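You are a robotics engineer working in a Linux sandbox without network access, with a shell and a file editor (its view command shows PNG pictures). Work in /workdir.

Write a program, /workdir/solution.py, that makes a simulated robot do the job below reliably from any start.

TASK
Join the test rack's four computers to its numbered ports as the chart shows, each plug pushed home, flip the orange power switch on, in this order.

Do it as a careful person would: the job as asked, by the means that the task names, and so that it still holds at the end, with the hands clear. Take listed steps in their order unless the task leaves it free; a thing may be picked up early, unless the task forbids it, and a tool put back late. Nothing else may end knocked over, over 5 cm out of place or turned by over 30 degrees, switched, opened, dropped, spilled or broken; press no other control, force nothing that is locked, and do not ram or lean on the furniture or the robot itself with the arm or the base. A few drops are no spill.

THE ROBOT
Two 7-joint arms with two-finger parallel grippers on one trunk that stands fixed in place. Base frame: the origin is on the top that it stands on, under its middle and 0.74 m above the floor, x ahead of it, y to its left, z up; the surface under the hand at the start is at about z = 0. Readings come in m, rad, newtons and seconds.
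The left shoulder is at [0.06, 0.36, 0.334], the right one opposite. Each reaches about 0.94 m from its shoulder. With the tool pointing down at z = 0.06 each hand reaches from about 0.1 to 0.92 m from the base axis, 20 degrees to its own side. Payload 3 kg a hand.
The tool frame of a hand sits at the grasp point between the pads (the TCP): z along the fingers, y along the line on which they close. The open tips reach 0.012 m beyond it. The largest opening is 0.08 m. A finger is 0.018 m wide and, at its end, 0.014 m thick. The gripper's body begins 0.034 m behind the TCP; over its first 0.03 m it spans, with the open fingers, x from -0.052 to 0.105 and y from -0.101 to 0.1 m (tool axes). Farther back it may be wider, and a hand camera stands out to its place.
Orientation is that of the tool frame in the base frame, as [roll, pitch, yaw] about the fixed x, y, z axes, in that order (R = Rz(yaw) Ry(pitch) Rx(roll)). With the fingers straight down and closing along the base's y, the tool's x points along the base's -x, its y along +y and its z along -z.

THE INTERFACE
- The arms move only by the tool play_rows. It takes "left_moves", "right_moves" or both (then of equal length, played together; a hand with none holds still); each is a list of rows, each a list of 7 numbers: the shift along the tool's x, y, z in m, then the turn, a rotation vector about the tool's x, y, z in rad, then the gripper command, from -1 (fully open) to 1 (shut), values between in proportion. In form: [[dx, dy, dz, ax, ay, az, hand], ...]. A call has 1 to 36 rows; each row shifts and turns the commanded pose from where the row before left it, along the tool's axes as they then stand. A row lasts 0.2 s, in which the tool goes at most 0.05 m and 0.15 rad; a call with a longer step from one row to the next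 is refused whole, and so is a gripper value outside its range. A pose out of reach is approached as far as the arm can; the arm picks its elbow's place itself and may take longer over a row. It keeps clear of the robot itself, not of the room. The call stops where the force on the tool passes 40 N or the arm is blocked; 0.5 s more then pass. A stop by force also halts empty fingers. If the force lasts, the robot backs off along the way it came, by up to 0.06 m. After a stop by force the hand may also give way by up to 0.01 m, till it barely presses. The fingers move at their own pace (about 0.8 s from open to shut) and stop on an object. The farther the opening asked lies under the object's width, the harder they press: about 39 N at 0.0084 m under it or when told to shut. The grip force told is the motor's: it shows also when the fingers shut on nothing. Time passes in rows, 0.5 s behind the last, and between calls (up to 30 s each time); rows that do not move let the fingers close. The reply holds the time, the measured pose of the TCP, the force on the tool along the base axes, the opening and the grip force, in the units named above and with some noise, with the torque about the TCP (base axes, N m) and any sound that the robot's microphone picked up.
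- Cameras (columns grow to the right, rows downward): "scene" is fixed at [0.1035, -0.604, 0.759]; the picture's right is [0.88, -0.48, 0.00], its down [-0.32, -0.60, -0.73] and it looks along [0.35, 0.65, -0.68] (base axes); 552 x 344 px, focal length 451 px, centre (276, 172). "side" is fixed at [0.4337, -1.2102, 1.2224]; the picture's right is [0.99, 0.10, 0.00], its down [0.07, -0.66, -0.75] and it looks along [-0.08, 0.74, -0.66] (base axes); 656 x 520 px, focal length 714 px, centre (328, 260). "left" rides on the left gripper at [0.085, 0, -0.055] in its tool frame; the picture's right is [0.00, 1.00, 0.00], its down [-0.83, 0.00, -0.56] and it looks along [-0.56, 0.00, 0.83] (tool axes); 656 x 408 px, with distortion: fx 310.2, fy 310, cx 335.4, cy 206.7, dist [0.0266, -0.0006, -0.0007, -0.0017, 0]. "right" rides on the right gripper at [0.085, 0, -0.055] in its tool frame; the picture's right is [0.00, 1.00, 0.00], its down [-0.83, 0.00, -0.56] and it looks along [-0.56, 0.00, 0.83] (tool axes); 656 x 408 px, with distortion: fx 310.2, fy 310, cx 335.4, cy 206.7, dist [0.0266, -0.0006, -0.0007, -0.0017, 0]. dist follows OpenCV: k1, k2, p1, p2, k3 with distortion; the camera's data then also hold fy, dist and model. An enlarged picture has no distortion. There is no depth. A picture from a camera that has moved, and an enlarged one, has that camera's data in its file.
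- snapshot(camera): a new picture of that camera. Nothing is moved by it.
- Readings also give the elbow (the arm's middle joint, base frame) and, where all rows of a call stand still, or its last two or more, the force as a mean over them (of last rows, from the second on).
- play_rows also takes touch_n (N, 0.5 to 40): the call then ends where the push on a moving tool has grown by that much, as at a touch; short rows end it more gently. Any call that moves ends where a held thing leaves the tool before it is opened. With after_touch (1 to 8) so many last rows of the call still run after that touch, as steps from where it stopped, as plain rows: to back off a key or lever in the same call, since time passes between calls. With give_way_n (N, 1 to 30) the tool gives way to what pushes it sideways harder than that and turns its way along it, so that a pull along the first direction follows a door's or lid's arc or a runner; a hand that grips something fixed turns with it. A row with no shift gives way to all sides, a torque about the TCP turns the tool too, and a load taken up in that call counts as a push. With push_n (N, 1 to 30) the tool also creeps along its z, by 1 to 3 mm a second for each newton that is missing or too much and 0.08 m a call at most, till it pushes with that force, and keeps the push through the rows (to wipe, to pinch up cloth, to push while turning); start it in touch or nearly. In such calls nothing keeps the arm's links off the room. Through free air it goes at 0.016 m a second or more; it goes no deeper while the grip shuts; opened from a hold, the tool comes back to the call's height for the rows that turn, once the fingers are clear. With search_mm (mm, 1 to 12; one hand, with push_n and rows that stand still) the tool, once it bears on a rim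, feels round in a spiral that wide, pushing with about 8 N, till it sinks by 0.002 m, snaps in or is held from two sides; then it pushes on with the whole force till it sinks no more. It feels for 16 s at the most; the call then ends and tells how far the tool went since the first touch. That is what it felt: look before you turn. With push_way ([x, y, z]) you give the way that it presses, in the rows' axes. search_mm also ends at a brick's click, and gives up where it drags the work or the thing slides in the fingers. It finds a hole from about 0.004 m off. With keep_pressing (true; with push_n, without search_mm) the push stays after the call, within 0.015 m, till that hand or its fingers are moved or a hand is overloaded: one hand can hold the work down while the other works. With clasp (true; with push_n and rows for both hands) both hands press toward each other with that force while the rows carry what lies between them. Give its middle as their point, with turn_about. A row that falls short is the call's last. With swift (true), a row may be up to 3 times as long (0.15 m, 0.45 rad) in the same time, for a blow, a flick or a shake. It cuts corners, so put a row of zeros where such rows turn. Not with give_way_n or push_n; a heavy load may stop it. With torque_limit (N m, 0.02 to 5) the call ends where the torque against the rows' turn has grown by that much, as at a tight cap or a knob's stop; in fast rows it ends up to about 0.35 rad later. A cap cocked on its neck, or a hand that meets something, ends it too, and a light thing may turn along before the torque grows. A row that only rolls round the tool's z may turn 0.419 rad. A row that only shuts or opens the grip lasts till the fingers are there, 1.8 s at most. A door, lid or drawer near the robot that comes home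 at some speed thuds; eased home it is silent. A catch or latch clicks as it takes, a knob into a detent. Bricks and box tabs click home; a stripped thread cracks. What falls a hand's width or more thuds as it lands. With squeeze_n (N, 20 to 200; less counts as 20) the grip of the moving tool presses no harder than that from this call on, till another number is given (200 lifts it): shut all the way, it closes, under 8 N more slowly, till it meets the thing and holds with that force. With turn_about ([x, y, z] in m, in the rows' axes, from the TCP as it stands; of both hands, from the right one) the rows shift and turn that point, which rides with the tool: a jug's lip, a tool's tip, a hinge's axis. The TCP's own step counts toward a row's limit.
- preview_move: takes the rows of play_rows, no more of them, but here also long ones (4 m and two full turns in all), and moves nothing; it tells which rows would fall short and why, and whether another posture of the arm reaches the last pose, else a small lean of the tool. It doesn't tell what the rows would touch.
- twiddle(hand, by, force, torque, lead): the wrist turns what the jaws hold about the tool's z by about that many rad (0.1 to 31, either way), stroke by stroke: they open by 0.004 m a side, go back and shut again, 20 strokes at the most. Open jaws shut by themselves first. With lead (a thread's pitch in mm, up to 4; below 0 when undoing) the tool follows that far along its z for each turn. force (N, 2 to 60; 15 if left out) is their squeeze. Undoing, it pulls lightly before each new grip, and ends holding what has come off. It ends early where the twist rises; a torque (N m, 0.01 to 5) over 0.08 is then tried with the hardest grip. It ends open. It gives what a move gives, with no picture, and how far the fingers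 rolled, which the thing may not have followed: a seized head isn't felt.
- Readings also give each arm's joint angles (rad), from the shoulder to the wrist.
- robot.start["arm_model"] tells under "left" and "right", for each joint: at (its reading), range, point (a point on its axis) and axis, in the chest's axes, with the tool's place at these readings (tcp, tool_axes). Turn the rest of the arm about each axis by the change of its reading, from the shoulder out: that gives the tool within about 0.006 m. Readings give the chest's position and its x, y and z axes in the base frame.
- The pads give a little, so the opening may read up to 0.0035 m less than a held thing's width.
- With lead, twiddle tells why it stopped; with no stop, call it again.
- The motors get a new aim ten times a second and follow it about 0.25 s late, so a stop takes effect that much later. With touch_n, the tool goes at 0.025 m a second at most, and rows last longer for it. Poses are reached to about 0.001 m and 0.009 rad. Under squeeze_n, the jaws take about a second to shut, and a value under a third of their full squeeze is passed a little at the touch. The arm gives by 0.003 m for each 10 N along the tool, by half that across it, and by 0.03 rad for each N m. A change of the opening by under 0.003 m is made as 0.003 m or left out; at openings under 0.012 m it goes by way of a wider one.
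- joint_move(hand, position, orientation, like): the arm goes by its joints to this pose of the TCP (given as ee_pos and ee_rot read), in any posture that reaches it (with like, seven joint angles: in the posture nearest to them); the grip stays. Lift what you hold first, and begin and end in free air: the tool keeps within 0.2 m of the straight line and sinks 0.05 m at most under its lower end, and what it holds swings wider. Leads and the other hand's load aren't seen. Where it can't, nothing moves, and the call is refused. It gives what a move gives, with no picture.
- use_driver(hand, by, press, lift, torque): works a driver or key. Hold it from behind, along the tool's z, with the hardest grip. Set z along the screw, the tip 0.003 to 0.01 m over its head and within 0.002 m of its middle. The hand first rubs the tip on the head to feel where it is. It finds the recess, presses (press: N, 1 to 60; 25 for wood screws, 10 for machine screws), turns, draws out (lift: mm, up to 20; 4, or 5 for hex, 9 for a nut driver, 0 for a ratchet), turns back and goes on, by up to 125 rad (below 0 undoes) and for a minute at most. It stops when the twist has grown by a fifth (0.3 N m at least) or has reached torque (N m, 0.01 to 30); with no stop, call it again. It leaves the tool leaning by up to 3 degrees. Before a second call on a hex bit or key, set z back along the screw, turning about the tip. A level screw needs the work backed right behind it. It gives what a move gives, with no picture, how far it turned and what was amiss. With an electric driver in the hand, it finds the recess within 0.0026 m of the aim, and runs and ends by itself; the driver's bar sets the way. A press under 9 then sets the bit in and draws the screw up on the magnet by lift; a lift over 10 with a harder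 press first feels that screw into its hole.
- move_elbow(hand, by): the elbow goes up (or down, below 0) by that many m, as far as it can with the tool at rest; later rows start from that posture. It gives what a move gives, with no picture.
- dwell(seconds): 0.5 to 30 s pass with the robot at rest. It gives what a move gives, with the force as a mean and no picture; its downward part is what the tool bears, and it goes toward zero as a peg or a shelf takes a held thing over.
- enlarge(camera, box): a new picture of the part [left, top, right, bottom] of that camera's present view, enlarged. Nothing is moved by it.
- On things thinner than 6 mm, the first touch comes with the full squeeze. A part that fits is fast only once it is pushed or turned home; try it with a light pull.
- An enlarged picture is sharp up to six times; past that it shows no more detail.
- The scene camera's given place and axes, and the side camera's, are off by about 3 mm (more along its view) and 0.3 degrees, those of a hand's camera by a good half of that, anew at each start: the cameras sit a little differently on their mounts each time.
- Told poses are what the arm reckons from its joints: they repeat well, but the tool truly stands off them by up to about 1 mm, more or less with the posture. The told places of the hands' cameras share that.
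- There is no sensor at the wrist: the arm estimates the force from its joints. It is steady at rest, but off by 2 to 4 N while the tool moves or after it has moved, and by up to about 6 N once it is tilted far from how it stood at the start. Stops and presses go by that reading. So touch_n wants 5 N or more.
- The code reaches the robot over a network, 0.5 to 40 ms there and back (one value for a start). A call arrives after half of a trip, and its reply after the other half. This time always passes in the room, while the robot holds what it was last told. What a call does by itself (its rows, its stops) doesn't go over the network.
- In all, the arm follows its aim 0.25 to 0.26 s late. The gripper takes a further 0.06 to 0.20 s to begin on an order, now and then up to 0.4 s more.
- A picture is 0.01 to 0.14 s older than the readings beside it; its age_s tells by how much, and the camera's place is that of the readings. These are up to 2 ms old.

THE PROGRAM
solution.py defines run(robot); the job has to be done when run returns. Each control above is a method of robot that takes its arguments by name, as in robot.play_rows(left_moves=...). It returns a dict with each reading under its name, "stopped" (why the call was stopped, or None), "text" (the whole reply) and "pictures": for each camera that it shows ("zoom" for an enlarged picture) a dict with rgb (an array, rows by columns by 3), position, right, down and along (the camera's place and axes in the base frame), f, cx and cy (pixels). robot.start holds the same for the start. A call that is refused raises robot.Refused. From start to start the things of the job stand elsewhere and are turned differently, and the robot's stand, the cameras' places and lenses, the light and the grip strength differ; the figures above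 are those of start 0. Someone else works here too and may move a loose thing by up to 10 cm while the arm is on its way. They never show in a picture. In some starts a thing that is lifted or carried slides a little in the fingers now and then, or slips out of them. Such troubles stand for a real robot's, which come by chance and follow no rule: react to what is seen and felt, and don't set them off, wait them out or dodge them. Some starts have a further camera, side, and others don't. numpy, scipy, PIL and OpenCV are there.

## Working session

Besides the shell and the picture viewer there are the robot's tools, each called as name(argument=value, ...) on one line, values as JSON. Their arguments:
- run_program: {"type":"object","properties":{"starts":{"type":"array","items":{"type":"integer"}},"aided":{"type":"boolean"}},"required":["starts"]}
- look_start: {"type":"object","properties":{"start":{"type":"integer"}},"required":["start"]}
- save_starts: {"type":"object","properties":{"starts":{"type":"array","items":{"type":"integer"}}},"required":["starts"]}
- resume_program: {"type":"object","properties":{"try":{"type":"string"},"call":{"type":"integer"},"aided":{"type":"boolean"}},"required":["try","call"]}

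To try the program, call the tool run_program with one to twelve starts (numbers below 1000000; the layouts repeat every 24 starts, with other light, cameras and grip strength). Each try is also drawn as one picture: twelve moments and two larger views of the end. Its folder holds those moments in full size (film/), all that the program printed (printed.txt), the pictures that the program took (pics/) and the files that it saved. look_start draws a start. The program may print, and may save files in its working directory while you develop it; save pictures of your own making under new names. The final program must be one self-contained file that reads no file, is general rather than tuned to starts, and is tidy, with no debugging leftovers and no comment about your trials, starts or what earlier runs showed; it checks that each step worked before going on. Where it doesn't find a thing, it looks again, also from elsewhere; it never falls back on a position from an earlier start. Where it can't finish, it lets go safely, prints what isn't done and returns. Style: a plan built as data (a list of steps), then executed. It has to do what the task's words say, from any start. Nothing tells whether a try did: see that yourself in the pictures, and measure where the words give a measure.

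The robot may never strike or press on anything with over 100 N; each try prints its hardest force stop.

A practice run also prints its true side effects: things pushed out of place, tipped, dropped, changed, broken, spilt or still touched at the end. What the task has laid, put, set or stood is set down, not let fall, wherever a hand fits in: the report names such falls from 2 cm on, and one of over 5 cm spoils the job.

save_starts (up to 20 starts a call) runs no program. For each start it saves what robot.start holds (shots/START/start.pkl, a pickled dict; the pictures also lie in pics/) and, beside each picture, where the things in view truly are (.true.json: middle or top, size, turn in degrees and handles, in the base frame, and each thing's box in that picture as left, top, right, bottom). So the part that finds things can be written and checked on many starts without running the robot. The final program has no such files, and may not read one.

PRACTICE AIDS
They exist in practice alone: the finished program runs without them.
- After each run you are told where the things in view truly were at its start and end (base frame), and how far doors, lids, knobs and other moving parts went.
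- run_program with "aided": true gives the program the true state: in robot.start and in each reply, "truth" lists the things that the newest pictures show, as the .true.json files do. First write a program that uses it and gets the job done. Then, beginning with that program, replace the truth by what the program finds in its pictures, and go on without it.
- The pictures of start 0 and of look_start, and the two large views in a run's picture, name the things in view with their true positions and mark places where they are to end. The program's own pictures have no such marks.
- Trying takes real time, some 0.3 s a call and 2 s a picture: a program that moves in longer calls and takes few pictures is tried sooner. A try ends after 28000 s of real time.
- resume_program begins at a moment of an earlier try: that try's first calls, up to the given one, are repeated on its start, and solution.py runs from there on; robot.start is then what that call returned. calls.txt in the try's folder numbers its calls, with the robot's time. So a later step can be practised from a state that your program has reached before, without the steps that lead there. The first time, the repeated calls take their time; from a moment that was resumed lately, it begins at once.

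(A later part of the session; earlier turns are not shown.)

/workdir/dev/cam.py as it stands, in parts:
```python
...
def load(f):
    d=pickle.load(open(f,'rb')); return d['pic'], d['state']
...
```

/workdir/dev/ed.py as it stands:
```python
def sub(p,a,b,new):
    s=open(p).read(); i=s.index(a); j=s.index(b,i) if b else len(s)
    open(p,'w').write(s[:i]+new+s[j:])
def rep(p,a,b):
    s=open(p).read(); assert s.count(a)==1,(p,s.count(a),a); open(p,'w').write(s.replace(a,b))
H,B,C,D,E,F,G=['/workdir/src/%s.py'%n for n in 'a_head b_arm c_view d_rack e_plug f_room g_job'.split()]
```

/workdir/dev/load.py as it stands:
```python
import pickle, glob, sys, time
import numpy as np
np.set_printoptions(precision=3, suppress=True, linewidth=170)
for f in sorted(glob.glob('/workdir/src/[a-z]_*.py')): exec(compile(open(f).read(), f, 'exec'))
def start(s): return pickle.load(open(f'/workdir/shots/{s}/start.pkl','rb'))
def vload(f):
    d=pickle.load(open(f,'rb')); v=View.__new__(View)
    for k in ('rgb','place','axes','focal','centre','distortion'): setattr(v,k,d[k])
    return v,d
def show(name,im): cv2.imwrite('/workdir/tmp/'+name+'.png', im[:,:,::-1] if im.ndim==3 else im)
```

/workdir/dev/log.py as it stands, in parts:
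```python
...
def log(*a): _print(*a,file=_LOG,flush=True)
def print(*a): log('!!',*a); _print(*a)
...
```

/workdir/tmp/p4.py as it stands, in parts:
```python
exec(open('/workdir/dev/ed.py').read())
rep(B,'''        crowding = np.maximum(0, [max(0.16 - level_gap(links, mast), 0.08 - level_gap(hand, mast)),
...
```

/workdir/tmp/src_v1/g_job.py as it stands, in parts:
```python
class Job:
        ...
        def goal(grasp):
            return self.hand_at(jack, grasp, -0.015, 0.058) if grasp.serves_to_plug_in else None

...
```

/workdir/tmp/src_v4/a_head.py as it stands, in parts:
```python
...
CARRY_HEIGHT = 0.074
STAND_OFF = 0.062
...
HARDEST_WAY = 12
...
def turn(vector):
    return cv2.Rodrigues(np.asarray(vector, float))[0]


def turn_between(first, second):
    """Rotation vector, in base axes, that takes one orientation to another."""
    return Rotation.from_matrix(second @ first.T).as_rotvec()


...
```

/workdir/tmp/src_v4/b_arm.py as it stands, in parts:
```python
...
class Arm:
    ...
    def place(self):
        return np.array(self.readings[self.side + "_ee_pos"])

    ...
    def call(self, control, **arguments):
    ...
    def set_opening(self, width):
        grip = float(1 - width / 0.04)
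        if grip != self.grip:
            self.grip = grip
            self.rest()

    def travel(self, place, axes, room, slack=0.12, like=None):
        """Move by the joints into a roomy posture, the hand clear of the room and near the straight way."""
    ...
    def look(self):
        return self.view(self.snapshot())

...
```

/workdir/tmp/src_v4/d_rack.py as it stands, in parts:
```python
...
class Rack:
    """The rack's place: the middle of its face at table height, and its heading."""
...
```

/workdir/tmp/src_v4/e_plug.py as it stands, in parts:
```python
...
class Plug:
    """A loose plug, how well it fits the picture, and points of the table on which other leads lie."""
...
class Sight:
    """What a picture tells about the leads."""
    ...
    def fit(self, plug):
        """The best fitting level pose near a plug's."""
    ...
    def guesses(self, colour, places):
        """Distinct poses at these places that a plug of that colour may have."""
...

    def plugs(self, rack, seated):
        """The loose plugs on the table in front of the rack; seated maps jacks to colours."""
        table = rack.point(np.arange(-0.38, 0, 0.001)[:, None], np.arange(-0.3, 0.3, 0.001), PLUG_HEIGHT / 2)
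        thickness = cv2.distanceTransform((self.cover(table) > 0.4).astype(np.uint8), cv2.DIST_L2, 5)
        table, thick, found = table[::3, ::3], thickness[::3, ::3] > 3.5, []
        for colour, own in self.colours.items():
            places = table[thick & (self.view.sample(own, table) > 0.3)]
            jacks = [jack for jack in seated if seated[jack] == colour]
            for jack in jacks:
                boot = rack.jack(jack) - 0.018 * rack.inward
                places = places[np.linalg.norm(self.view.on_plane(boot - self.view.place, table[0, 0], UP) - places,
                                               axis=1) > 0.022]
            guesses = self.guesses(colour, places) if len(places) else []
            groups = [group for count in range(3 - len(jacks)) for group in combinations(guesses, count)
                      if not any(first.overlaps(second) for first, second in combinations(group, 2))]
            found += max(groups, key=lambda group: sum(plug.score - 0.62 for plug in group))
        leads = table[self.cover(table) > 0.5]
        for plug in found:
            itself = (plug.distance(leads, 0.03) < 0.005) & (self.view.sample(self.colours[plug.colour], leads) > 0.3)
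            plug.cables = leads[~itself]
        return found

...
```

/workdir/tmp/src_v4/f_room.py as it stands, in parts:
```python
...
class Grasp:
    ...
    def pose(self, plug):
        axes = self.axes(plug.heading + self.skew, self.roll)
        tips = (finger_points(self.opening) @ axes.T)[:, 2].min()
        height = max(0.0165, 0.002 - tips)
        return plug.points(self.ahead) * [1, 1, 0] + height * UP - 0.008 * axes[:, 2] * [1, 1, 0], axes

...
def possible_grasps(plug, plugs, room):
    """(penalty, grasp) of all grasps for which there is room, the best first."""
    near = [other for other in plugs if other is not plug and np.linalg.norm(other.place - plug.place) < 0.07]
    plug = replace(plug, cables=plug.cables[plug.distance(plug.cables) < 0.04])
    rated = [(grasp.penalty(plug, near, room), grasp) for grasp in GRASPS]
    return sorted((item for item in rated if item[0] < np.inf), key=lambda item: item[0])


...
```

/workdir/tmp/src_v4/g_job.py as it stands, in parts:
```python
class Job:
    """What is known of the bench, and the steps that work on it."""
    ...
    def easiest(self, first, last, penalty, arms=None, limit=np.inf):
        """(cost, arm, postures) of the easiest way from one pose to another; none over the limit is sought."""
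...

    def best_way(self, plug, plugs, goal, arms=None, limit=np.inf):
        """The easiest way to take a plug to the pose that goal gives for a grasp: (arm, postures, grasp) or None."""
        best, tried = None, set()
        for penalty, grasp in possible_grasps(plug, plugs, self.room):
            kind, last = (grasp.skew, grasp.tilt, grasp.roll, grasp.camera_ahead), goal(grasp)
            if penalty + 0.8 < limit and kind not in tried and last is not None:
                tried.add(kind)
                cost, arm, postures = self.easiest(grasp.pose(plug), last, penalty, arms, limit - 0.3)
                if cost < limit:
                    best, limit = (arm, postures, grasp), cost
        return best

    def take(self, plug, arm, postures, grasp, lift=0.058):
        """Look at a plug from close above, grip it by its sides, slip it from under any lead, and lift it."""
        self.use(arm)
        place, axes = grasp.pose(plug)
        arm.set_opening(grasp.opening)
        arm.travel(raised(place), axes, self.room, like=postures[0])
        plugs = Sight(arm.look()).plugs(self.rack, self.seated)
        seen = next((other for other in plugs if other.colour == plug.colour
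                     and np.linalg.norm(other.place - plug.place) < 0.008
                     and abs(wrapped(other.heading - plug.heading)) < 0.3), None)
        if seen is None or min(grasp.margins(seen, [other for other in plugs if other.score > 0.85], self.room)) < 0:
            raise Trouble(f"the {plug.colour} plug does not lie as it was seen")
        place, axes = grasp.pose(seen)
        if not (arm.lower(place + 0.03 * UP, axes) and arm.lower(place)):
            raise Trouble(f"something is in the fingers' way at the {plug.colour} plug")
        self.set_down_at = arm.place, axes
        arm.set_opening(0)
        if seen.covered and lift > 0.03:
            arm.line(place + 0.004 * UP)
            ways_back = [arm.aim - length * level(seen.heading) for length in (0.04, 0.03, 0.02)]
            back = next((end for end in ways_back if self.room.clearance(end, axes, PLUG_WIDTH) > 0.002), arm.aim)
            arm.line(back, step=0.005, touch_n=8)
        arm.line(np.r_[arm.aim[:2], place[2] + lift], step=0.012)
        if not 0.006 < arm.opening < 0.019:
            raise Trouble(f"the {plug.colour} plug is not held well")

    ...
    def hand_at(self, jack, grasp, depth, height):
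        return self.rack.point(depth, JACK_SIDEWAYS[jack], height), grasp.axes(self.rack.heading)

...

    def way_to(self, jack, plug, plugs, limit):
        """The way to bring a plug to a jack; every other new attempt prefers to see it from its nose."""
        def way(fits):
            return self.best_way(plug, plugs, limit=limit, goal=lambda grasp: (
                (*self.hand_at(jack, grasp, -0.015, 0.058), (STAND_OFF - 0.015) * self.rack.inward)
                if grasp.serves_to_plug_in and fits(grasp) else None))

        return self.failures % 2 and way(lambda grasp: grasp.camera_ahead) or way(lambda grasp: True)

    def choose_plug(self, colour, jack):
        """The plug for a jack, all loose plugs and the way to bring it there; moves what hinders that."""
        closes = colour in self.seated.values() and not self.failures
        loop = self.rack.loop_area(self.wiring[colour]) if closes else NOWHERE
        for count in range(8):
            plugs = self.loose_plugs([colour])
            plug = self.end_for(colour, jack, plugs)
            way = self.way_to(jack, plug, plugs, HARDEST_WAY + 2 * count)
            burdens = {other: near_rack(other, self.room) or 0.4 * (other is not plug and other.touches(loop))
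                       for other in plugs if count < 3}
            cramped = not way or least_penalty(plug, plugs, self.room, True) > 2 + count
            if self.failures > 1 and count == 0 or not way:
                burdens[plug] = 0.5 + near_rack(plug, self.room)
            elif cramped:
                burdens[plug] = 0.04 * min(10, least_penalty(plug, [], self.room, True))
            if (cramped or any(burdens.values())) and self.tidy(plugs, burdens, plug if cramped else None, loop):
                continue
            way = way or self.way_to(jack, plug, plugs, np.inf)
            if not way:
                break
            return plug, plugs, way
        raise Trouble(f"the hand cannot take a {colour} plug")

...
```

View /workdir/tmp/m.png

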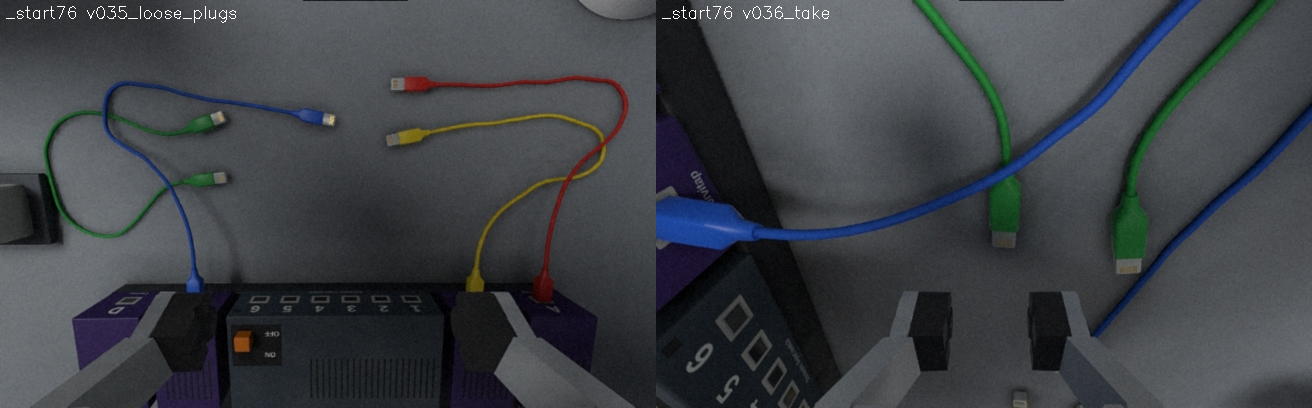

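```bash
cd /workdir; cat > tmp/p5.py <<'E'
exec(open('/workdir/dev/ed.py').read())
rep(E,'''    def plugs(self, rack, seated):
        """The loose plugs on the table in front of the rack; seated maps jacks to colours."""
''','''    def plugs(self, rack, seated, expected=()):
        """The loose plugs before the rack; seated maps jacks to colours. Expected poses win a close call."""
''')
rep(E,'''            guesses = self.guesses(colour, places) if len(places) else []
''','''            guesses = self.guesses(colour, places) if len(places) else []
            refound = [self.fit(plug) for plug in expected if plug.colour == colour]
            guesses += [replace(plug, score=plug.score + 0.08) for plug in refound if plug.score > 0.7]
''')
rep(G,"plugs = Sight(arm.look()).plugs(self.rack, self.seated)","plugs = Sight(arm.look()).plugs(self.rack, self.seated, [plug])")
sub(G,'''    def best_way(self''','''    def take(self''','''    def best_way(self, plug, plugs, goal, arms=None, limit=np.inf):
        """The easiest way to take a plug to the pose that goal gives for a grasp: (arm, postures, grasp) or None."""
        def search(grasps, limit):
            best, tried = None, set()
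            for penalty, grasp in grasps:
                kind, last = (grasp.skew, grasp.tilt, grasp.roll, grasp.camera_ahead), goal(grasp)
                if penalty + 0.8 < limit and kind not in tried and last is not None:
                    tried.add(kind)
                    cost, arm, postures = self.easiest(grasp.pose(plug), last, penalty, arms, limit - 0.3)
                    if cost < limit:
                        best, limit = (arm, postures, grasp), cost
            return best

        possible = possible_grasps(plug, plugs, self.room)
        other_view = [item for item in possible if item[1].camera_ahead and self.failures % 2]
        return search(other_view, min(limit, HARDEST_WAY)) or search(possible, limit)

''')
sub(G,'''    def way_to(self''','''    def choose_plug(self''','''    def way_to(self, jack, plug, plugs, limit):
        return self.best_way(plug, plugs, limit=limit, goal=lambda grasp: (
            (*self.hand_at(jack, grasp, -0.015, 0.058), (STAND_OFF - 0.015) * self.rack.inward)
            if grasp.serves_to_plug_in else None))

''')
rep(G,"for other in plugs if count < 3}","for other in plugs if count + self.failures < 3}")
E
python tmp/p5.py; cat > tmp/t_77.py <<'E'
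exec(open('/workdir/dev/load.py').read())
for f in ('runs/041_start76/v036_take.pkl','runs/041_start76/v038_take.pkl','runs/035_start52/v036_take.pkl'):
    v,d=vload(f); rack=Rack(*d['rack']); s=Sight(v); ps=s.plugs(rack,d['seated'],[Plug('green',np.array([0.292,-0.08,0.006]),np.radians(96))])
    print([(p.colour,p.place[:2].round(3),round(np.degrees(p.heading)),round(float(p.score),2),p.covered) for p in ps])
E
python tmp/t_77.py; grep -h REFUSED runs/03[2-9]*/log.txt runs/04*/log.txt | sed 's/joint_move was refused: it found no way there; nothing moved//' | sort | cut -c1-120; echo accepted; grep -h " joint " runs/03[2-9]*/log.txt runs/04*/log.txt | python -c "
import sys,re,ast
S=set()
for l in sys.stdin:
    m=re.search(r'(\w) joint (\S+) (\S+) (\S+) .*(\[.*?\])',l); j=ast.literal_eval(m[5])
    if j[3]>=2.9 and j[5]<0.45 and abs(j[4])>0.5: S.add((m[1],round(float(m[2]),-1),round(float(m[3]),-1),round(float(m[4]),-1),tuple(j)))
for s in sorted(S): print(s)"
```

```text
[('green', array([ 0.231, -0.075]), 109, 0.98, np.False_), ('green', array([ 0.292, -0.08 ]), 97, 0.9, np.False_), ('blue', array([ 0.417, -0.03 ]), 180, 0.63, np.False_)]
[('green', array([ 0.231, -0.075]), 109, 0.98, np.False_), ('green', array([ 0.291, -0.077]), 94, 0.89, np.False_), ('blue', array([ 0.403, -0.032]), -180, 0.62, np.False_)]
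[('green', array([ 0.235, -0.09 ]), 109, 0.97, np.False_), ('green', array([ 0.294, -0.083]), 100, 0.91, np.False_), ('blue', array([ 0.418, -0.027]), 173, 0.65, np.False_)]
  REFUSED r  [ 0.16  -0.097  0.074] [-0.59  0.26  1.42  2.98 -1.2   0.24  0.24]
  REFUSED r  [ 0.16  -0.097  0.074] [-0.6   0.13  1.51  3.03 -0.9   0.12  0.03]
  REFUSED r  [ 0.162 -0.092  0.074] [-0.53  0.13  1.44  3.01 -0.9   0.12  0.06]
  REFUSED r  [ 0.162 -0.092  0.074] [-0.55  0.27  1.39  2.97 -1.2   0.25  0.27]
  REFUSED r  [ 0.164 -0.08   0.074] [-0.37  0.09  1.38  3.01 -0.6   0.09 -0.16]
  REFUSED r  [ 0.164 -0.08   0.074] [-0.38  0.16  1.31  2.98 -0.9   0.15  0.05]
  REFUSED r  [ 0.164 -0.08   0.074] [-0.48  0.31  1.34  2.93 -1.2   0.28  0.26]
  REFUSED r  [ 0.166 -0.109  0.074] [-0.69  0.23  1.47  3.01 -1.2   0.21  0.29]
  REFUSED r  [ 0.197 -0.089  0.074] [-0.43  0.11  1.33  3.   -0.6   0.11 -0.38]
  REFUSED r  [ 0.197 -0.089  0.074] [-0.48  0.18  1.29  2.96 -0.9   0.17 -0.17]
  REFUSED r  [ 0.197 -0.089  0.074] [-0.59  0.35  1.33  2.91 -1.2   0.32  0.04]
  REFUSED r  [ 0.24  -0.111  0.074] [-0.58  0.13  1.31  2.98 -0.6   0.13 -0.63]
  REFUSED r  [ 0.24  -0.111  0.074] [-0.64  0.21  1.29  2.95 -0.9   0.2  -0.42]
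  REFUSED r  [0.179 0.224 0.074] [ 1.01  0.66  0.29  1.85  0.3   0.9  -2.54]
  REFUSED r  [0.179 0.224 0.074] [ 1.39  0.64 -0.13  1.83  0.6   0.99 -2.72]
  REFUSED r  [0.183 0.221 0.078] [ 0.91  0.67  0.38  1.86  0.21  0.9  -2.51]
  REFUSED r  [0.185 0.22  0.08 ] [ 0.82  0.69  0.48  1.86  0.12  0.91 -2.47]
  REFUSED r  [0.185 0.22  0.08 ] [ 0.89  0.67  0.41  1.86  0.19  0.91 -2.51]
  REFUSED r  [0.185 0.22  0.08 ] [ 0.95  0.65  0.33  1.85  0.24  0.92 -2.55]
  REFUSED r  [0.201 0.256 0.078] [ 1.03  0.68  0.33  1.8  -0.17  0.8  -0.36]
  REFUSED r  [0.201 0.256 0.078] [ 1.18  0.66  0.16  1.8  -0.02  0.79 -0.45]
  REFUSED r  [0.241 0.308 0.074] [ 1.23  0.83  0.08  1.48  0.    0.95 -0.71]
  REFUSED r  [0.243 0.305 0.074] [ 1.23  0.82  0.08  1.49  0.    0.94 -0.73]
  REFUSED r  [0.246 0.297 0.074] [ 0.79  1.18  0.96  1.3  -1.2   1.54 -0.48]
  REFUSED r  [0.246 0.297 0.074] [ 0.97  1.02  0.62  1.32 -0.9   1.37 -0.56]
  REFUSED r  [0.246 0.297 0.074] [ 1.21  0.92  0.25  1.34 -0.6   1.24 -0.67]
  REFUSED r  [0.246 0.297 0.074] [ 1.47  0.9  -0.12  1.36 -0.3   1.16 -0.81]
  REFUSED r  [0.246 0.297 0.074] [ 1.72  0.95 -0.45  1.37  0.    1.13 -0.97]
  REFUSED r  [0.246 0.297 0.074] [ 1.91  1.07 -0.75  1.36  0.3   1.16 -1.12]
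  REFUSED r  [0.247 0.296 0.074] [ 0.79  1.26  1.03  1.2  -1.2   1.64 -0.33]
  REFUSED r  [0.247 0.296 0.074] [ 0.94  1.09  0.7   1.22 -0.9   1.48 -0.4 ]
  REFUSED r  [0.247 0.296 0.074] [ 1.15  0.98  0.34  1.24 -0.6   1.36 -0.51]
  REFUSED r  [0.247 0.296 0.074] [ 1.4   0.94 -0.03  1.26 -0.3   1.28 -0.64]
  REFUSED r  [0.247 0.296 0.074] [ 1.64  0.98 -0.38  1.27  0.    1.25 -0.79]
  REFUSED r  [0.247 0.296 0.074] [ 1.84  1.09 -0.69  1.26  0.3   1.28 -0.94]
  REFUSED r  [0.249 0.296 0.074] [ 0.8   1.3   1.05  1.13 -1.2   1.7  -0.53]
  REFUSED r  [0.249 0.296 0.074] [ 0.94  1.13  0.73  1.15 -0.9   1.55 -0.6 ]
  REFUSED r  [0.249 0.296 0.074] [ 1.13  1.02  0.37  1.18 -0.6   1.43 -0.7 ]
  REFUSED r  [0.249 0.296 0.074] [ 1.36  0.98  0.01  1.2  -0.3   1.35 -0.83]
  REFUSED r  [0.249 0.296 0.074] [ 1.6   1.01 -0.35  1.2   0.    1.32 -0.97]
  REFUSED r  [0.249 0.296 0.074] [ 1.79  1.11 -0.67  1.2   0.3   1.35 -1.11]
  REFUSED r  [0.251 0.285 0.074] [ 0.78  0.99  0.8   1.54 -1.2   1.29 -0.48]
  REFUSED r  [0.251 0.285 0.074] [ 1.04  0.84  0.42  1.56 -0.9   1.09 -0.58]
  REFUSED r  [0.251 0.285 0.074] [ 1.87  0.89 -0.59  1.62  0.    0.85 -1.04]
  REFUSED r  [0.259 0.279 0.168] [ 1.3   0.61  0.03  1.6  -0.29  1.06 -0.31]
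  REFUSED r  [0.259 0.279 0.168] [ 1.66  0.72 -0.5   1.5   0.29  1.2  -0.63]
  REFUSED r  [0.259 0.28  0.168] [ 1.16  0.63  0.21  1.59 -0.43  1.1  -0.23]
acceptedTraceback (most recent call last):
  File "<string>", line 5, in <module>
    m=re.search(r'(\w) joint (\S+) (\S+) (\S+) .*(\[.*?\])',l); j=ast.literal_eval(m[5])
                                                                                   ~^^^
TypeError: 'NoneType' object is not subscriptable
```

```bash
cd /workdir; grep -h " r joint " runs/03[2-9]*/log.txt runs/04*/log.txt | grep -v REFUSED | python -c "
import sys,re,ast
S=set()
for l in sys.stdin:
    m=re.search(r'(\w) joint (\S+) (\S+) (\S+) .*?(\[.*?\])',l); j=ast.literal_eval(m[5])
    if j[3]>=2.9 and float(m[4])<100 and (j[0]<0 or float(m[3])<-60): S.add((round(float(m[2]),-1),round(float(m[3]),-1),tuple(j)))
for s in sorted(S): print(s)" | awk 'NR%2==1' | head -70; grep -A3 REFUSED runs/041_start{78,92}/log.txt | cut -c1-170 | grep -v PIC
```

```text
(160.0, -80.0, (-0.4, 0.1, 1.5, 3.0, -0.4, 0.1, -0.3))
(180.0, -90.0, (0.6, -0.0, 0.7, 3.0, 0.6, 0.2, -1.1))
(200.0, -90.0, (-0.4, 0.1, 1.4, 3.0, -0.3, 0.1, -0.6))
(200.0, -70.0, (1.3, 0.0, -0.2, 2.9, 0.6, 0.2, -1.0))
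(210.0, -90.0, (0.8, 0.0, 0.4, 3.0, 0.3, 0.1, -1.3))
(220.0, -100.0, (0.1, 0.1, 0.8, 2.9, 0.9, 0.5, -2.4))
(230.0, -70.0, (1.1, 0.1, 0.0, 2.9, 0.3, 0.1, -1.1))
(230.0, -60.0, (0.2, 0.1, 0.8, 2.9, -0.3, 0.1, -0.7))
(240.0, -110.0, (0.7, 0.0, 0.3, 2.9, 0.6, 0.2, -1.0))
(240.0, -100.0, (0.7, 0.0, 0.3, 2.9, 0.6, 0.2, -1.0))
(240.0, -70.0, (0.5, 0.1, 0.5, 2.9, -0.1, 0.1, -0.5))
(240.0, -70.0, (1.1, 0.1, -0.0, 2.9, 0.3, 0.2, -1.8))
(250.0, -110.0, (0.7, 0.0, 0.2, 3.0, 0.3, 0.1, -1.6))
(250.0, -80.0, (0.5, 0.1, 0.4, 2.9, -0.1, 0.1, -0.4))
(250.0, -60.0, (1.1, 0.1, -0.0, 2.9, 0.3, 0.2, -1.4))
(260.0, -110.0, (0.5, 0.0, 0.2, 2.9, -0.6, 0.2, -1.2))
(260.0, -70.0, (1.0, 0.1, 0.0, 2.9, 0.2, 0.1, -1.0))
(270.0, -140.0, (0.6, -0.0, 0.2, 3.0, -0.0, 0.1, -0.1))
(270.0, -70.0, (1.0, 0.1, -0.0, 2.9, -0.0, 0.2, 0.0))
(280.0, -130.0, (1.2, 0.0, -0.3, 3.0, 0.3, 0.1, -0.6))
(280.0, -120.0, (0.9, 0.0, -0.1, 3.0, 0.2, 0.1, -0.6))
(280.0, -90.0, (0.1, 0.1, 0.7, 2.9, -0.3, 0.1, -0.4))
(280.0, -80.0, (0.4, 0.1, 0.4, 2.9, -0.0, 0.2, -1.2))
(280.0, -80.0, (1.1, 0.1, -0.1, 2.9, 0.3, 0.2, -1.5))
(290.0, -120.0, (0.5, 0.0, 0.2, 3.0, -0.2, 0.1, 0.1))
(290.0, -110.0, (0.9, 0.0, -0.0, 2.9, -0.0, 0.2, 0.0))
(290.0, -90.0, (0.7, 0.1, 0.0, 2.9, -0.7, 0.0, -0.3))
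(290.0, -80.0, (1.1, 0.1, -0.3, 2.9, -0.3, 0.0, -0.6))
(290.0, -80.0, (1.1, 0.1, -0.3, 2.9, -0.3, 0.1, 1.0))
(300.0, -180.0, (0.9, -0.0, -0.2, 3.0, 0.3, 0.3, -1.5))
(300.0, -130.0, (0.8, 0.1, -0.0, 2.9, -0.3, 0.1, 1.0))
(300.0, -100.0, (0.9, 0.1, -0.1, 2.9, -0.0, 0.2, -0.1))
(340.0, -110.0, (1.6, 0.2, -0.8, 2.9, 0.1, -0.2, 0.6))
(350.0, -200.0, (0.3, 0.1, 0.1, 2.9, -0.3, 0.1, 0.7))
(350.0, -200.0, (0.8, 0.1, -0.3, 2.9, -0.1, 0.1, 0.6))
(350.0, -200.0, (0.9, 0.1, -0.4, 2.9, -0.0, 0.1, 0.6))
(350.0, -200.0, (1.0, 0.1, -0.5, 2.9, 0.0, 0.1, 0.5))
(350.0, -150.0, (0.8, 0.1, -0.2, 2.9, -0.1, 0.1, 0.7))
(350.0, -150.0, (0.9, 0.1, -0.3, 2.9, -0.0, 0.1, 0.6))
(350.0, -150.0, (1.0, 0.1, -0.3, 2.9, 0.0, 0.1, 0.6))
runs/041_start78/log.txt:  REFUSED r joint_move was refused: it found no way there; nothing moved [ 0.24  -0.111  0.074] [-0.64  0.21  1.29  2.95 -0.9   0.2  -0.42]
runs/041_start78/log.txt:  REFUSED r joint_move was refused: it found no way there; nothing moved [ 0.24  -0.111  0.074] [-0.58  0.13  1.31  2.98 -0.6   0.13 -0.63]
runs/041_start78/log.txt-  64 r joint 239.3 -111.1 74.1 F 0 -1 0 w24.5 [-0.6, 0.1, 1.4, 3.0, -0.3, 0.1, -0.8] 
runs/041_start78/log.txt-  66 r play_ 238.3 -110.1 46.7 F -0 0 2 w24.5  
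--
runs/041_start92/log.txt:  REFUSED r joint_move was refused: it found no way there; nothing moved [ 0.197 -0.089  0.074] [-0.48  0.18  1.29  2.96 -0.9   0.17 -0.17]
runs/041_start92/log.txt:  REFUSED r joint_move was refused: it found no way there; nothing moved [ 0.197 -0.089  0.074] [-0.43  0.11  1.33  3.   -0.6   0.11 -0.38]
runs/041_start92/log.txt:  REFUSED r joint_move was refused: it found no way there; nothing moved [ 0.197 -0.089  0.074] [-0.59  0.35  1.33  2.91 -1.2   0.32  0.04]
runs/041_start92/log.txt-  307 r joint 197.4 -88.7 73.8 F 0 2 -1 w25.2 [-0.4, 0.1, 1.4, 3.0, -0.3, 0.1, -0.6] 
runs/041_start92/log.txt-  309 r play_ 196.6 -87.8 46.8 F 0 2 -1 w25.2  
```

```bash
cd /workdir; cat dev/build.sh; cat > dev/fault.py <<'E'

# ---- fault injection: let a carried plug fall ----
import sys as _sys
_present=Job.present; _F={'n':0}
def present(self,colour,jack,grasp,posture):
    arm=self.arm
    if 'rng' not in _F:
        _F['rng']=np.random.default_rng(int(abs(arm.robot.start['right_ee_pos'][0]*1e4+arm.robot.start['left_ee_pos'][1]*1e7)))
        _F['when']=set(_F['rng'].choice(9,2,replace=False).tolist())
    _F['n']+=1
    if _F['n']-1 in _F['when']:
        share=_F['rng'].choice([0.0,0.5,1.0])
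        place,axes=self.hand_at(jack,grasp,-STAND_OFF,CARRY_HEIGHT)
        if share==1: arm.travel(place,axes,self.room,slack=0.015,like=posture)
        elif share: arm.travel(arm.aim+share*(place-arm.aim),turn(share*turn_between(arm.aim_axes,axes))@arm.aim_axes,self.room,slack=0.015)
        log('!! INJECT drop',colour,share)
        arm.set_opening(0.03); arm.set_opening(0)
    return _present(self,colour,jack,grasp,posture)
Job.present=present
E
cat dev/log.py dev/fault.py > tmp/logfault.py; dev/build.sh tmp/logfault.py
```

```text
#!/bin/bash
cd /workdir; cat src/[a-z]_*.py "$@" > solution.py; python -c "import ast;ast.parse(open('/workdir/solution.py').read())"; wc -l solution.py
1745 solution.py
```

run_program(starts=[100,97,101,103,105,108], aided=true)

```text
start 100: the program ran to its end; ended at 864 s after 492 calls; force stops 0; side effects: none; picture: runs/042_start100/film.png
truly, at the start (base frame, m): red patch lead middle [0.283, 0.244, 0.003]; red plug middle [0.217, 0.134, 0.006], turned 159.0 degrees; red plug middle [0.258, 0.118, 0.006], turned 159.0 degrees; yellow patch lead middle [0.371, 0.264, 0.003]; yellow plug middle [0.335, 0.141, 0.006], turned 174.0 degrees; yellow plug middle [0.379, 0.136, 0.006], turned 174.0 degrees; green patch lead middle [0.352, -0.208, 0.008]; green plug middle [0.34, -0.097, 0.006], turned -5.0 degrees; green plug middle [0.384, -0.101, 0.006], turned -5.0 degrees; blue patch lead middle [0.301, -0.118, 0.003]; blue plug middle [0.287, 0.009, 0.006], turned -3.0 degrees; blue plug middle [0.331, 0.007, 0.006], turned -3.0 degrees; orange power switch middle [0.436, -0.021, 0.089], slid to 0.0 (shut 0.0, open 0.016); patch chart middle [0.616, 0.089, 0.187], turned -89.0 degrees; air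 station hood middle [0.325, -0.32, 0.032], turned -90.0 degrees; scrap tray middle [0.44, -0.412, 0.011], turned -90.0 degrees
truly, at the end (base frame, m): red patch lead middle [0.298, 0.15, 0.031]; red plug middle [0.404, 0.017, 0.048], turned -90.0 degrees; red plug middle [0.404, 0.281, 0.048], turned -90.0 degrees; yellow patch lead middle [0.281, 0.181, 0.024]; yellow plug middle [0.404, 0.145, 0.048], turned -90.0 degrees; yellow plug middle [0.404, 0.211, 0.048], turned -90.0 degrees; green patch lead middle [0.267, -0.131, 0.014]; green plug middle [0.332, -0.027, 0.042], turned -40.0 degrees; green plug middle [0.403, -0.151, 0.048], turned -89.0 degrees; blue patch lead middle [0.316, -0.097, 0.031]; blue plug middle [0.404, -0.015, 0.048], turned -90.0 degrees; blue plug middle [0.402, -0.082, 0.048], turned -85.0 degrees; orange power switch middle [0.436, -0.021, 0.089], slid to 0.0 (shut 0.0, open 0.016)
truly, parts that move: orange power switch slides from 0 (shut) to 16 (open) mm: 0 at the start, 0 to 0 on the way, 0 at the end
plug the green lead into its computer: the green plug does not sit in the fingers as it should
plug the green lead into its port: the green plug does not sit in the fingers as it should
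plug the green lead into its port: the green plug does not lie as it was seen
plug the green lead into its port: the green plug does not lie as it was seen
plug the green lead into its port: the green plug does not lie as it was seen
plug the green lead into its port: the green plug does not lie as it was seen
plug the green lead into its port: the green plug does not lie as it was seen
plug the red lead into its port: the green plug does not lie as it was seen
plug the red lead into its port: the green plug does not lie as it was seen
plug the green lead into its port: the green plug does not lie as it was seen
plug the green lead into its port: the green plug does not lie as it was seen
plug the green lead into its port: the green plug does not lie as it was seen
plug the green lead into its port: the green plug does not lie as it was seen
plug the green lead into its port: the green plug does not lie as it was seen
plug the green lead into its port: the green plug does not lie as it was seen
Not done: plug the green lead into its port; plug the red lead into its port; check the plugs; switch on
END 7 seated, t=864

start 97: the program ran to its end; ended at 556 s after 344 calls; force stops 0; side effects: none; picture: runs/042_start97/film.png
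truly, at the start (base frame, m): red patch lead middle [0.212, 0.261, 0.003]; red plug middle [0.23, 0.134, 0.006], turned -162.0 degrees; red plug middle [0.272, 0.148, 0.006], turned -162.0 degrees; yellow patch lead middle [0.369, 0.263, 0.003]; yellow plug middle [0.316, 0.148, 0.006], turned 162.0 degrees; yellow plug middle [0.357, 0.134, 0.006], turned 161.0 degrees; green patch lead middle [0.237, -0.203, 0.003]; green plug middle [0.196, -0.084, 0.006], turned 11.0 degrees; green plug middle [0.239, -0.073, 0.006], turned 10.0 degrees; blue patch lead middle [0.332, -0.18, 0.003]; blue plug middle [0.33, -0.056, 0.006], turned -24.0 degrees; blue plug middle [0.371, -0.074, 0.006], turned -24.0 degrees; orange power switch middle [0.436, -0.021, 0.089], slid to 0.0 (shut 0.0, open 0.016); patch chart middle [0.641, 0.123, 0.187], turned -90.0 degrees; air station hood middle [0.325, -0.32, 0.032], turned -90.0 degrees; scrap tray middle [0.44, -0.412, 0.011], turned -90.0 degrees
truly, at the end (base frame, m): red patch lead middle [0.3, 0.149, 0.026]; red plug middle [0.404, 0.017, 0.048], turned -90.0 degrees; red plug middle [0.404, 0.281, 0.048], turned -90.0 degrees; yellow patch lead middle [0.281, 0.169, 0.026]; yellow plug middle [0.404, 0.145, 0.048], turned -90.0 degrees; yellow plug middle [0.404, 0.211, 0.048], turned -90.0 degrees; green patch lead middle [0.294, -0.035, 0.026]; green plug middle [0.404, 0.081, 0.048], turned -90.0 degrees; green plug middle [0.405, -0.151, 0.048], turned -90.0 degrees; blue patch lead middle [0.295, -0.079, 0.024]; blue plug middle [0.404, -0.015, 0.049], turned -90.0 degrees; blue plug middle [0.404, -0.081, 0.048], turned -90.0 degrees; orange power switch middle [0.452, -0.021, 0.089], slid to 0.016 (shut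 0.0, open 0.016)
truly, parts that move: orange power switch slides from 0 (shut) to 16 (open) mm: 0 at the start, 0 to 16 on the way, 16 at the end
plug the yellow lead into its port: the yellow plug does not sit in the fingers as it should
plug the yellow lead into its port: the yellow plug does not sit in the fingers as it should
END 8 seated, t=556

start 101: the program ran to its end; ended at 523 s after 319 calls; force stops 0; side effects: none; picture: runs/042_start101/film.png
truly, at the start (base frame, m): red patch lead middle [0.274, 0.275, 0.003]; red plug middle [0.219, 0.16, 0.006], turned 165.0 degrees; red plug middle [0.261, 0.148, 0.006], turned 164.0 degrees; yellow patch lead middle [0.368, 0.335, 0.003]; yellow plug middle [0.308, 0.224, 0.006], turned 158.0 degrees; yellow plug middle [0.349, 0.208, 0.006], turned 158.0 degrees; green patch lead middle [0.216, -0.076, 0.003]; green plug middle [0.177, 0.046, 0.006], turned 8.0 degrees; green plug middle [0.22, 0.052, 0.006], turned 8.0 degrees; blue patch lead middle [0.317, 0.0, 0.003]; blue plug middle [0.309, 0.128, 0.006], turned -6.0 degrees; blue plug middle [0.353, 0.123, 0.006], turned -6.0 degrees; orange power switch middle [0.436, 0.029, 0.089], slid to 0.0 (shut 0.0, open 0.016); patch chart middle [0.635, 0.086, 0.187], turned -94.0 degrees
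truly, at the end (base frame, m): red patch lead middle [0.3, 0.199, 0.026]; red plug middle [0.404, 0.067, 0.048], turned -90.0 degrees; red plug middle [0.404, 0.331, 0.048], turned -90.0 degrees; yellow patch lead middle [0.282, 0.22, 0.025]; yellow plug middle [0.404, 0.195, 0.048], turned -90.0 degrees; yellow plug middle [0.404, 0.261, 0.048], turned -90.0 degrees; green patch lead middle [0.293, 0.015, 0.029]; green plug middle [0.404, 0.131, 0.048], turned -90.0 degrees; green plug middle [0.404, -0.101, 0.048], turned -90.0 degrees; blue patch lead middle [0.281, -0.001, 0.024]; blue plug middle [0.404, 0.035, 0.048], turned -90.0 degrees; blue plug middle [0.404, -0.031, 0.048], turned -90.0 degrees; orange power switch middle [0.452, 0.029, 0.089], slid to 0.016 (shut 0.0, open 0.016)
truly, parts that move: orange power switch slides from 0 (shut) to 16 (open) mm: 0 at the start, 0 to 16 on the way, 16 at the end
plug the green lead into its computer: the green plug does not sit in the fingers as it should
plug the blue lead into its port: the blue plug does not sit in the fingers as it should
END 8 seated, t=523

start 103: the program ran to its end; ended at 712 s after 448 calls; force stops 0; side effects: none; picture: runs/042_start103/film.png
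truly, at the start (base frame, m): red patch lead middle [0.292, 0.329, 0.003]; red plug middle [0.248, 0.209, 0.006], turned 170.0 degrees; red plug middle [0.291, 0.201, 0.006], turned 170.0 degrees; yellow patch lead middle [0.32, 0.221, 0.003]; yellow plug middle [0.27, 0.105, 0.006], turned 166.0 degrees; yellow plug middle [0.313, 0.094, 0.006], turned 166.0 degrees; green patch lead middle [0.265, -0.089, 0.003]; green plug middle [0.222, 0.031, 0.006], turned 10.0 degrees; green plug middle [0.265, 0.039, 0.006], turned 10.0 degrees; blue patch lead middle [0.319, -0.171, 0.004]; blue plug middle [0.292, -0.048, 0.006], turned 3.0 degrees; blue plug middle [0.336, -0.046, 0.006], turned 2.0 degrees; orange power switch middle [0.436, -0.021, 0.089], slid to 0.0 (shut 0.0, open 0.016); patch chart middle [0.639, 0.106, 0.187], turned -90.0 degrees
truly, at the end (base frame, m): red patch lead middle [0.3, 0.149, 0.028]; red plug middle [0.404, 0.017, 0.048], turned -90.0 degrees; red plug middle [0.404, 0.281, 0.048], turned -90.0 degrees; yellow patch lead middle [0.283, 0.182, 0.024]; yellow plug middle [0.404, 0.145, 0.048], turned -90.0 degrees; yellow plug middle [0.404, 0.211, 0.048], turned -90.0 degrees; green patch lead middle [0.294, -0.035, 0.028]; green plug middle [0.404, 0.081, 0.049], turned -90.0 degrees; green plug middle [0.404, -0.151, 0.048], turned -90.0 degrees; blue patch lead middle [0.284, -0.049, 0.024]; blue plug middle [0.404, -0.015, 0.048], turned -90.0 degrees; blue plug middle [0.404, -0.081, 0.048], turned -90.0 degrees; orange power switch middle [0.452, -0.021, 0.089], slid to 0.016 (shut 0.0, open 0.016)
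truly, parts that move: orange power switch slides from 0 (shut) to 16 (open) mm: 0 at the start, 0 to 16 on the way, 16 at the end
plug the yellow lead into its computer: the yellow plug does not sit in the fingers as it should
plug the blue lead into its port: the blue plug does not sit in the fingers as it should
END 8 seated, t=712

start 105: the program ran to its end; ended at 868 s after 513 calls; force stops 0; side effects: none; picture: runs/042_start105/film.png
truly, at the start (base frame, m): red patch lead middle [0.264, 0.171, 0.003]; red plug middle [0.203, 0.059, 0.006], turned 161.0 degrees; red plug middle [0.245, 0.045, 0.006], turned 161.0 degrees; yellow patch lead middle [0.367, 0.19, 0.003]; yellow plug middle [0.311, 0.078, 0.006], turned 159.0 degrees; yellow plug middle [0.352, 0.062, 0.006], turned 159.0 degrees; green patch lead middle [0.255, -0.188, 0.003]; green plug middle [0.205, -0.07, 0.006], turned 13.0 degrees; green plug middle [0.248, -0.06, 0.006], turned 13.0 degrees; blue patch lead middle [0.322, -0.235, 0.013]; blue plug middle [0.323, -0.151, 0.006], turned 28.0 degrees; blue plug middle [0.362, -0.13, 0.006], turned 28.0 degrees; orange power switch middle [0.436, -0.071, 0.089], slid to 0.0 (shut 0.0, open 0.016); patch chart middle [0.619, 0.119, 0.187], turned -90.0 degrees; air station hood middle [0.325, -0.37, 0.032], turned -90.0 degrees
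truly, at the end (base frame, m): red patch lead middle [0.299, 0.1, 0.03]; red plug middle [0.404, -0.033, 0.048], turned -90.0 degrees; red plug middle [0.404, 0.231, 0.048], turned -90.0 degrees; yellow patch lead middle [0.284, 0.141, 0.022]; yellow plug middle [0.404, 0.095, 0.048], turned -90.0 degrees; yellow plug middle [0.404, 0.161, 0.048], turned -91.0 degrees; green patch lead middle [0.295, -0.082, 0.024]; green plug middle [0.404, 0.031, 0.048], turned -90.0 degrees; green plug middle [0.405, -0.201, 0.048], turned -90.0 degrees; blue patch lead middle [0.32, -0.111, 0.035]; blue plug middle [0.404, -0.065, 0.048], turned -89.0 degrees; blue plug middle [0.404, -0.131, 0.048], turned -90.0 degrees; orange power switch middle [0.452, -0.071, 0.089], slid to 0.016 (shut 0.0, open 0.016)
truly, parts that move: orange power switch slides from 0 (shut) to 16 (open) mm: 0 at the start, 0 to 16 on the way, 16 at the end
plug the red lead into its computer: the red plug does not sit in the fingers as it should
plug the blue lead into its computer: the blue plug does not sit in the fingers as it should
plug the red lead into its computer: something is in the fingers' way at the red plug
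plug the red lead into its computer: something is in the fingers' way at the red plug
END 8 seated, t=868

start 108: the program ran to its end; ended at 750 s after 438 calls; force stops 0; side effects: none; picture: runs/042_start108/film.png
truly, at the start (base frame, m): red patch lead middle [0.261, 0.431, 0.003]; red plug middle [0.241, 0.305, 0.006], turned -179.0 degrees; red plug middle [0.285, 0.306, 0.006], turned -179.0 degrees; yellow patch lead middle [0.35, 0.335, 0.003]; yellow plug middle [0.285, 0.224, 0.006], turned 160.0 degrees; yellow plug middle [0.327, 0.209, 0.006], turned 160.0 degrees; green patch lead middle [0.178, 0.061, 0.003]; green plug middle [0.228, 0.179, 0.006], turned -33.0 degrees; green plug middle [0.265, 0.155, 0.006], turned -33.0 degrees; blue patch lead middle [0.392, -0.116, 0.003]; blue plug middle [0.32, -0.01, 0.006], turned 24.0 degrees; blue plug middle [0.36, 0.008, 0.006], turned 24.0 degrees; orange power switch middle [0.436, 0.079, 0.089], slid to 0.0 (shut 0.0, open 0.016); patch chart middle [0.636, 0.205, 0.187], turned -88.0 degrees
truly, at the end (base frame, m): red patch lead middle [0.3, 0.249, 0.027]; red plug middle [0.404, 0.117, 0.048], turned -90.0 degrees; red plug middle [0.404, 0.381, 0.048], turned -90.0 degrees; yellow patch lead middle [0.284, 0.284, 0.024]; yellow plug middle [0.404, 0.245, 0.048], turned -90.0 degrees; yellow plug middle [0.404, 0.311, 0.048], turned -90.0 degrees; green patch lead middle [0.293, 0.066, 0.028]; green plug middle [0.404, 0.181, 0.048], turned -90.0 degrees; green plug middle [0.404, -0.051, 0.048], turned -91.0 degrees; blue patch lead middle [0.282, 0.041, 0.024]; blue plug middle [0.404, 0.085, 0.048], turned -89.0 degrees; blue plug middle [0.404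, 0.019, 0.048], turned -90.0 degrees; orange power switch middle [0.452, 0.079, 0.089], slid to 0.016 (shut 0.0, open 0.016); patch chart middle [0.636, 0.205, 0.187], turned -88.0 degrees
truly, parts that move: orange power switch slides from 0 (shut) to 16 (open) mm: 0 at the start, 0 to 16 on the way, 16 at the end
plug the yellow lead into its computer: the yellow plug does not sit in the fingers as it should
plug the red lead into its port: the red plug does not sit in the fingers as it should
END 8 seated, t=750
```

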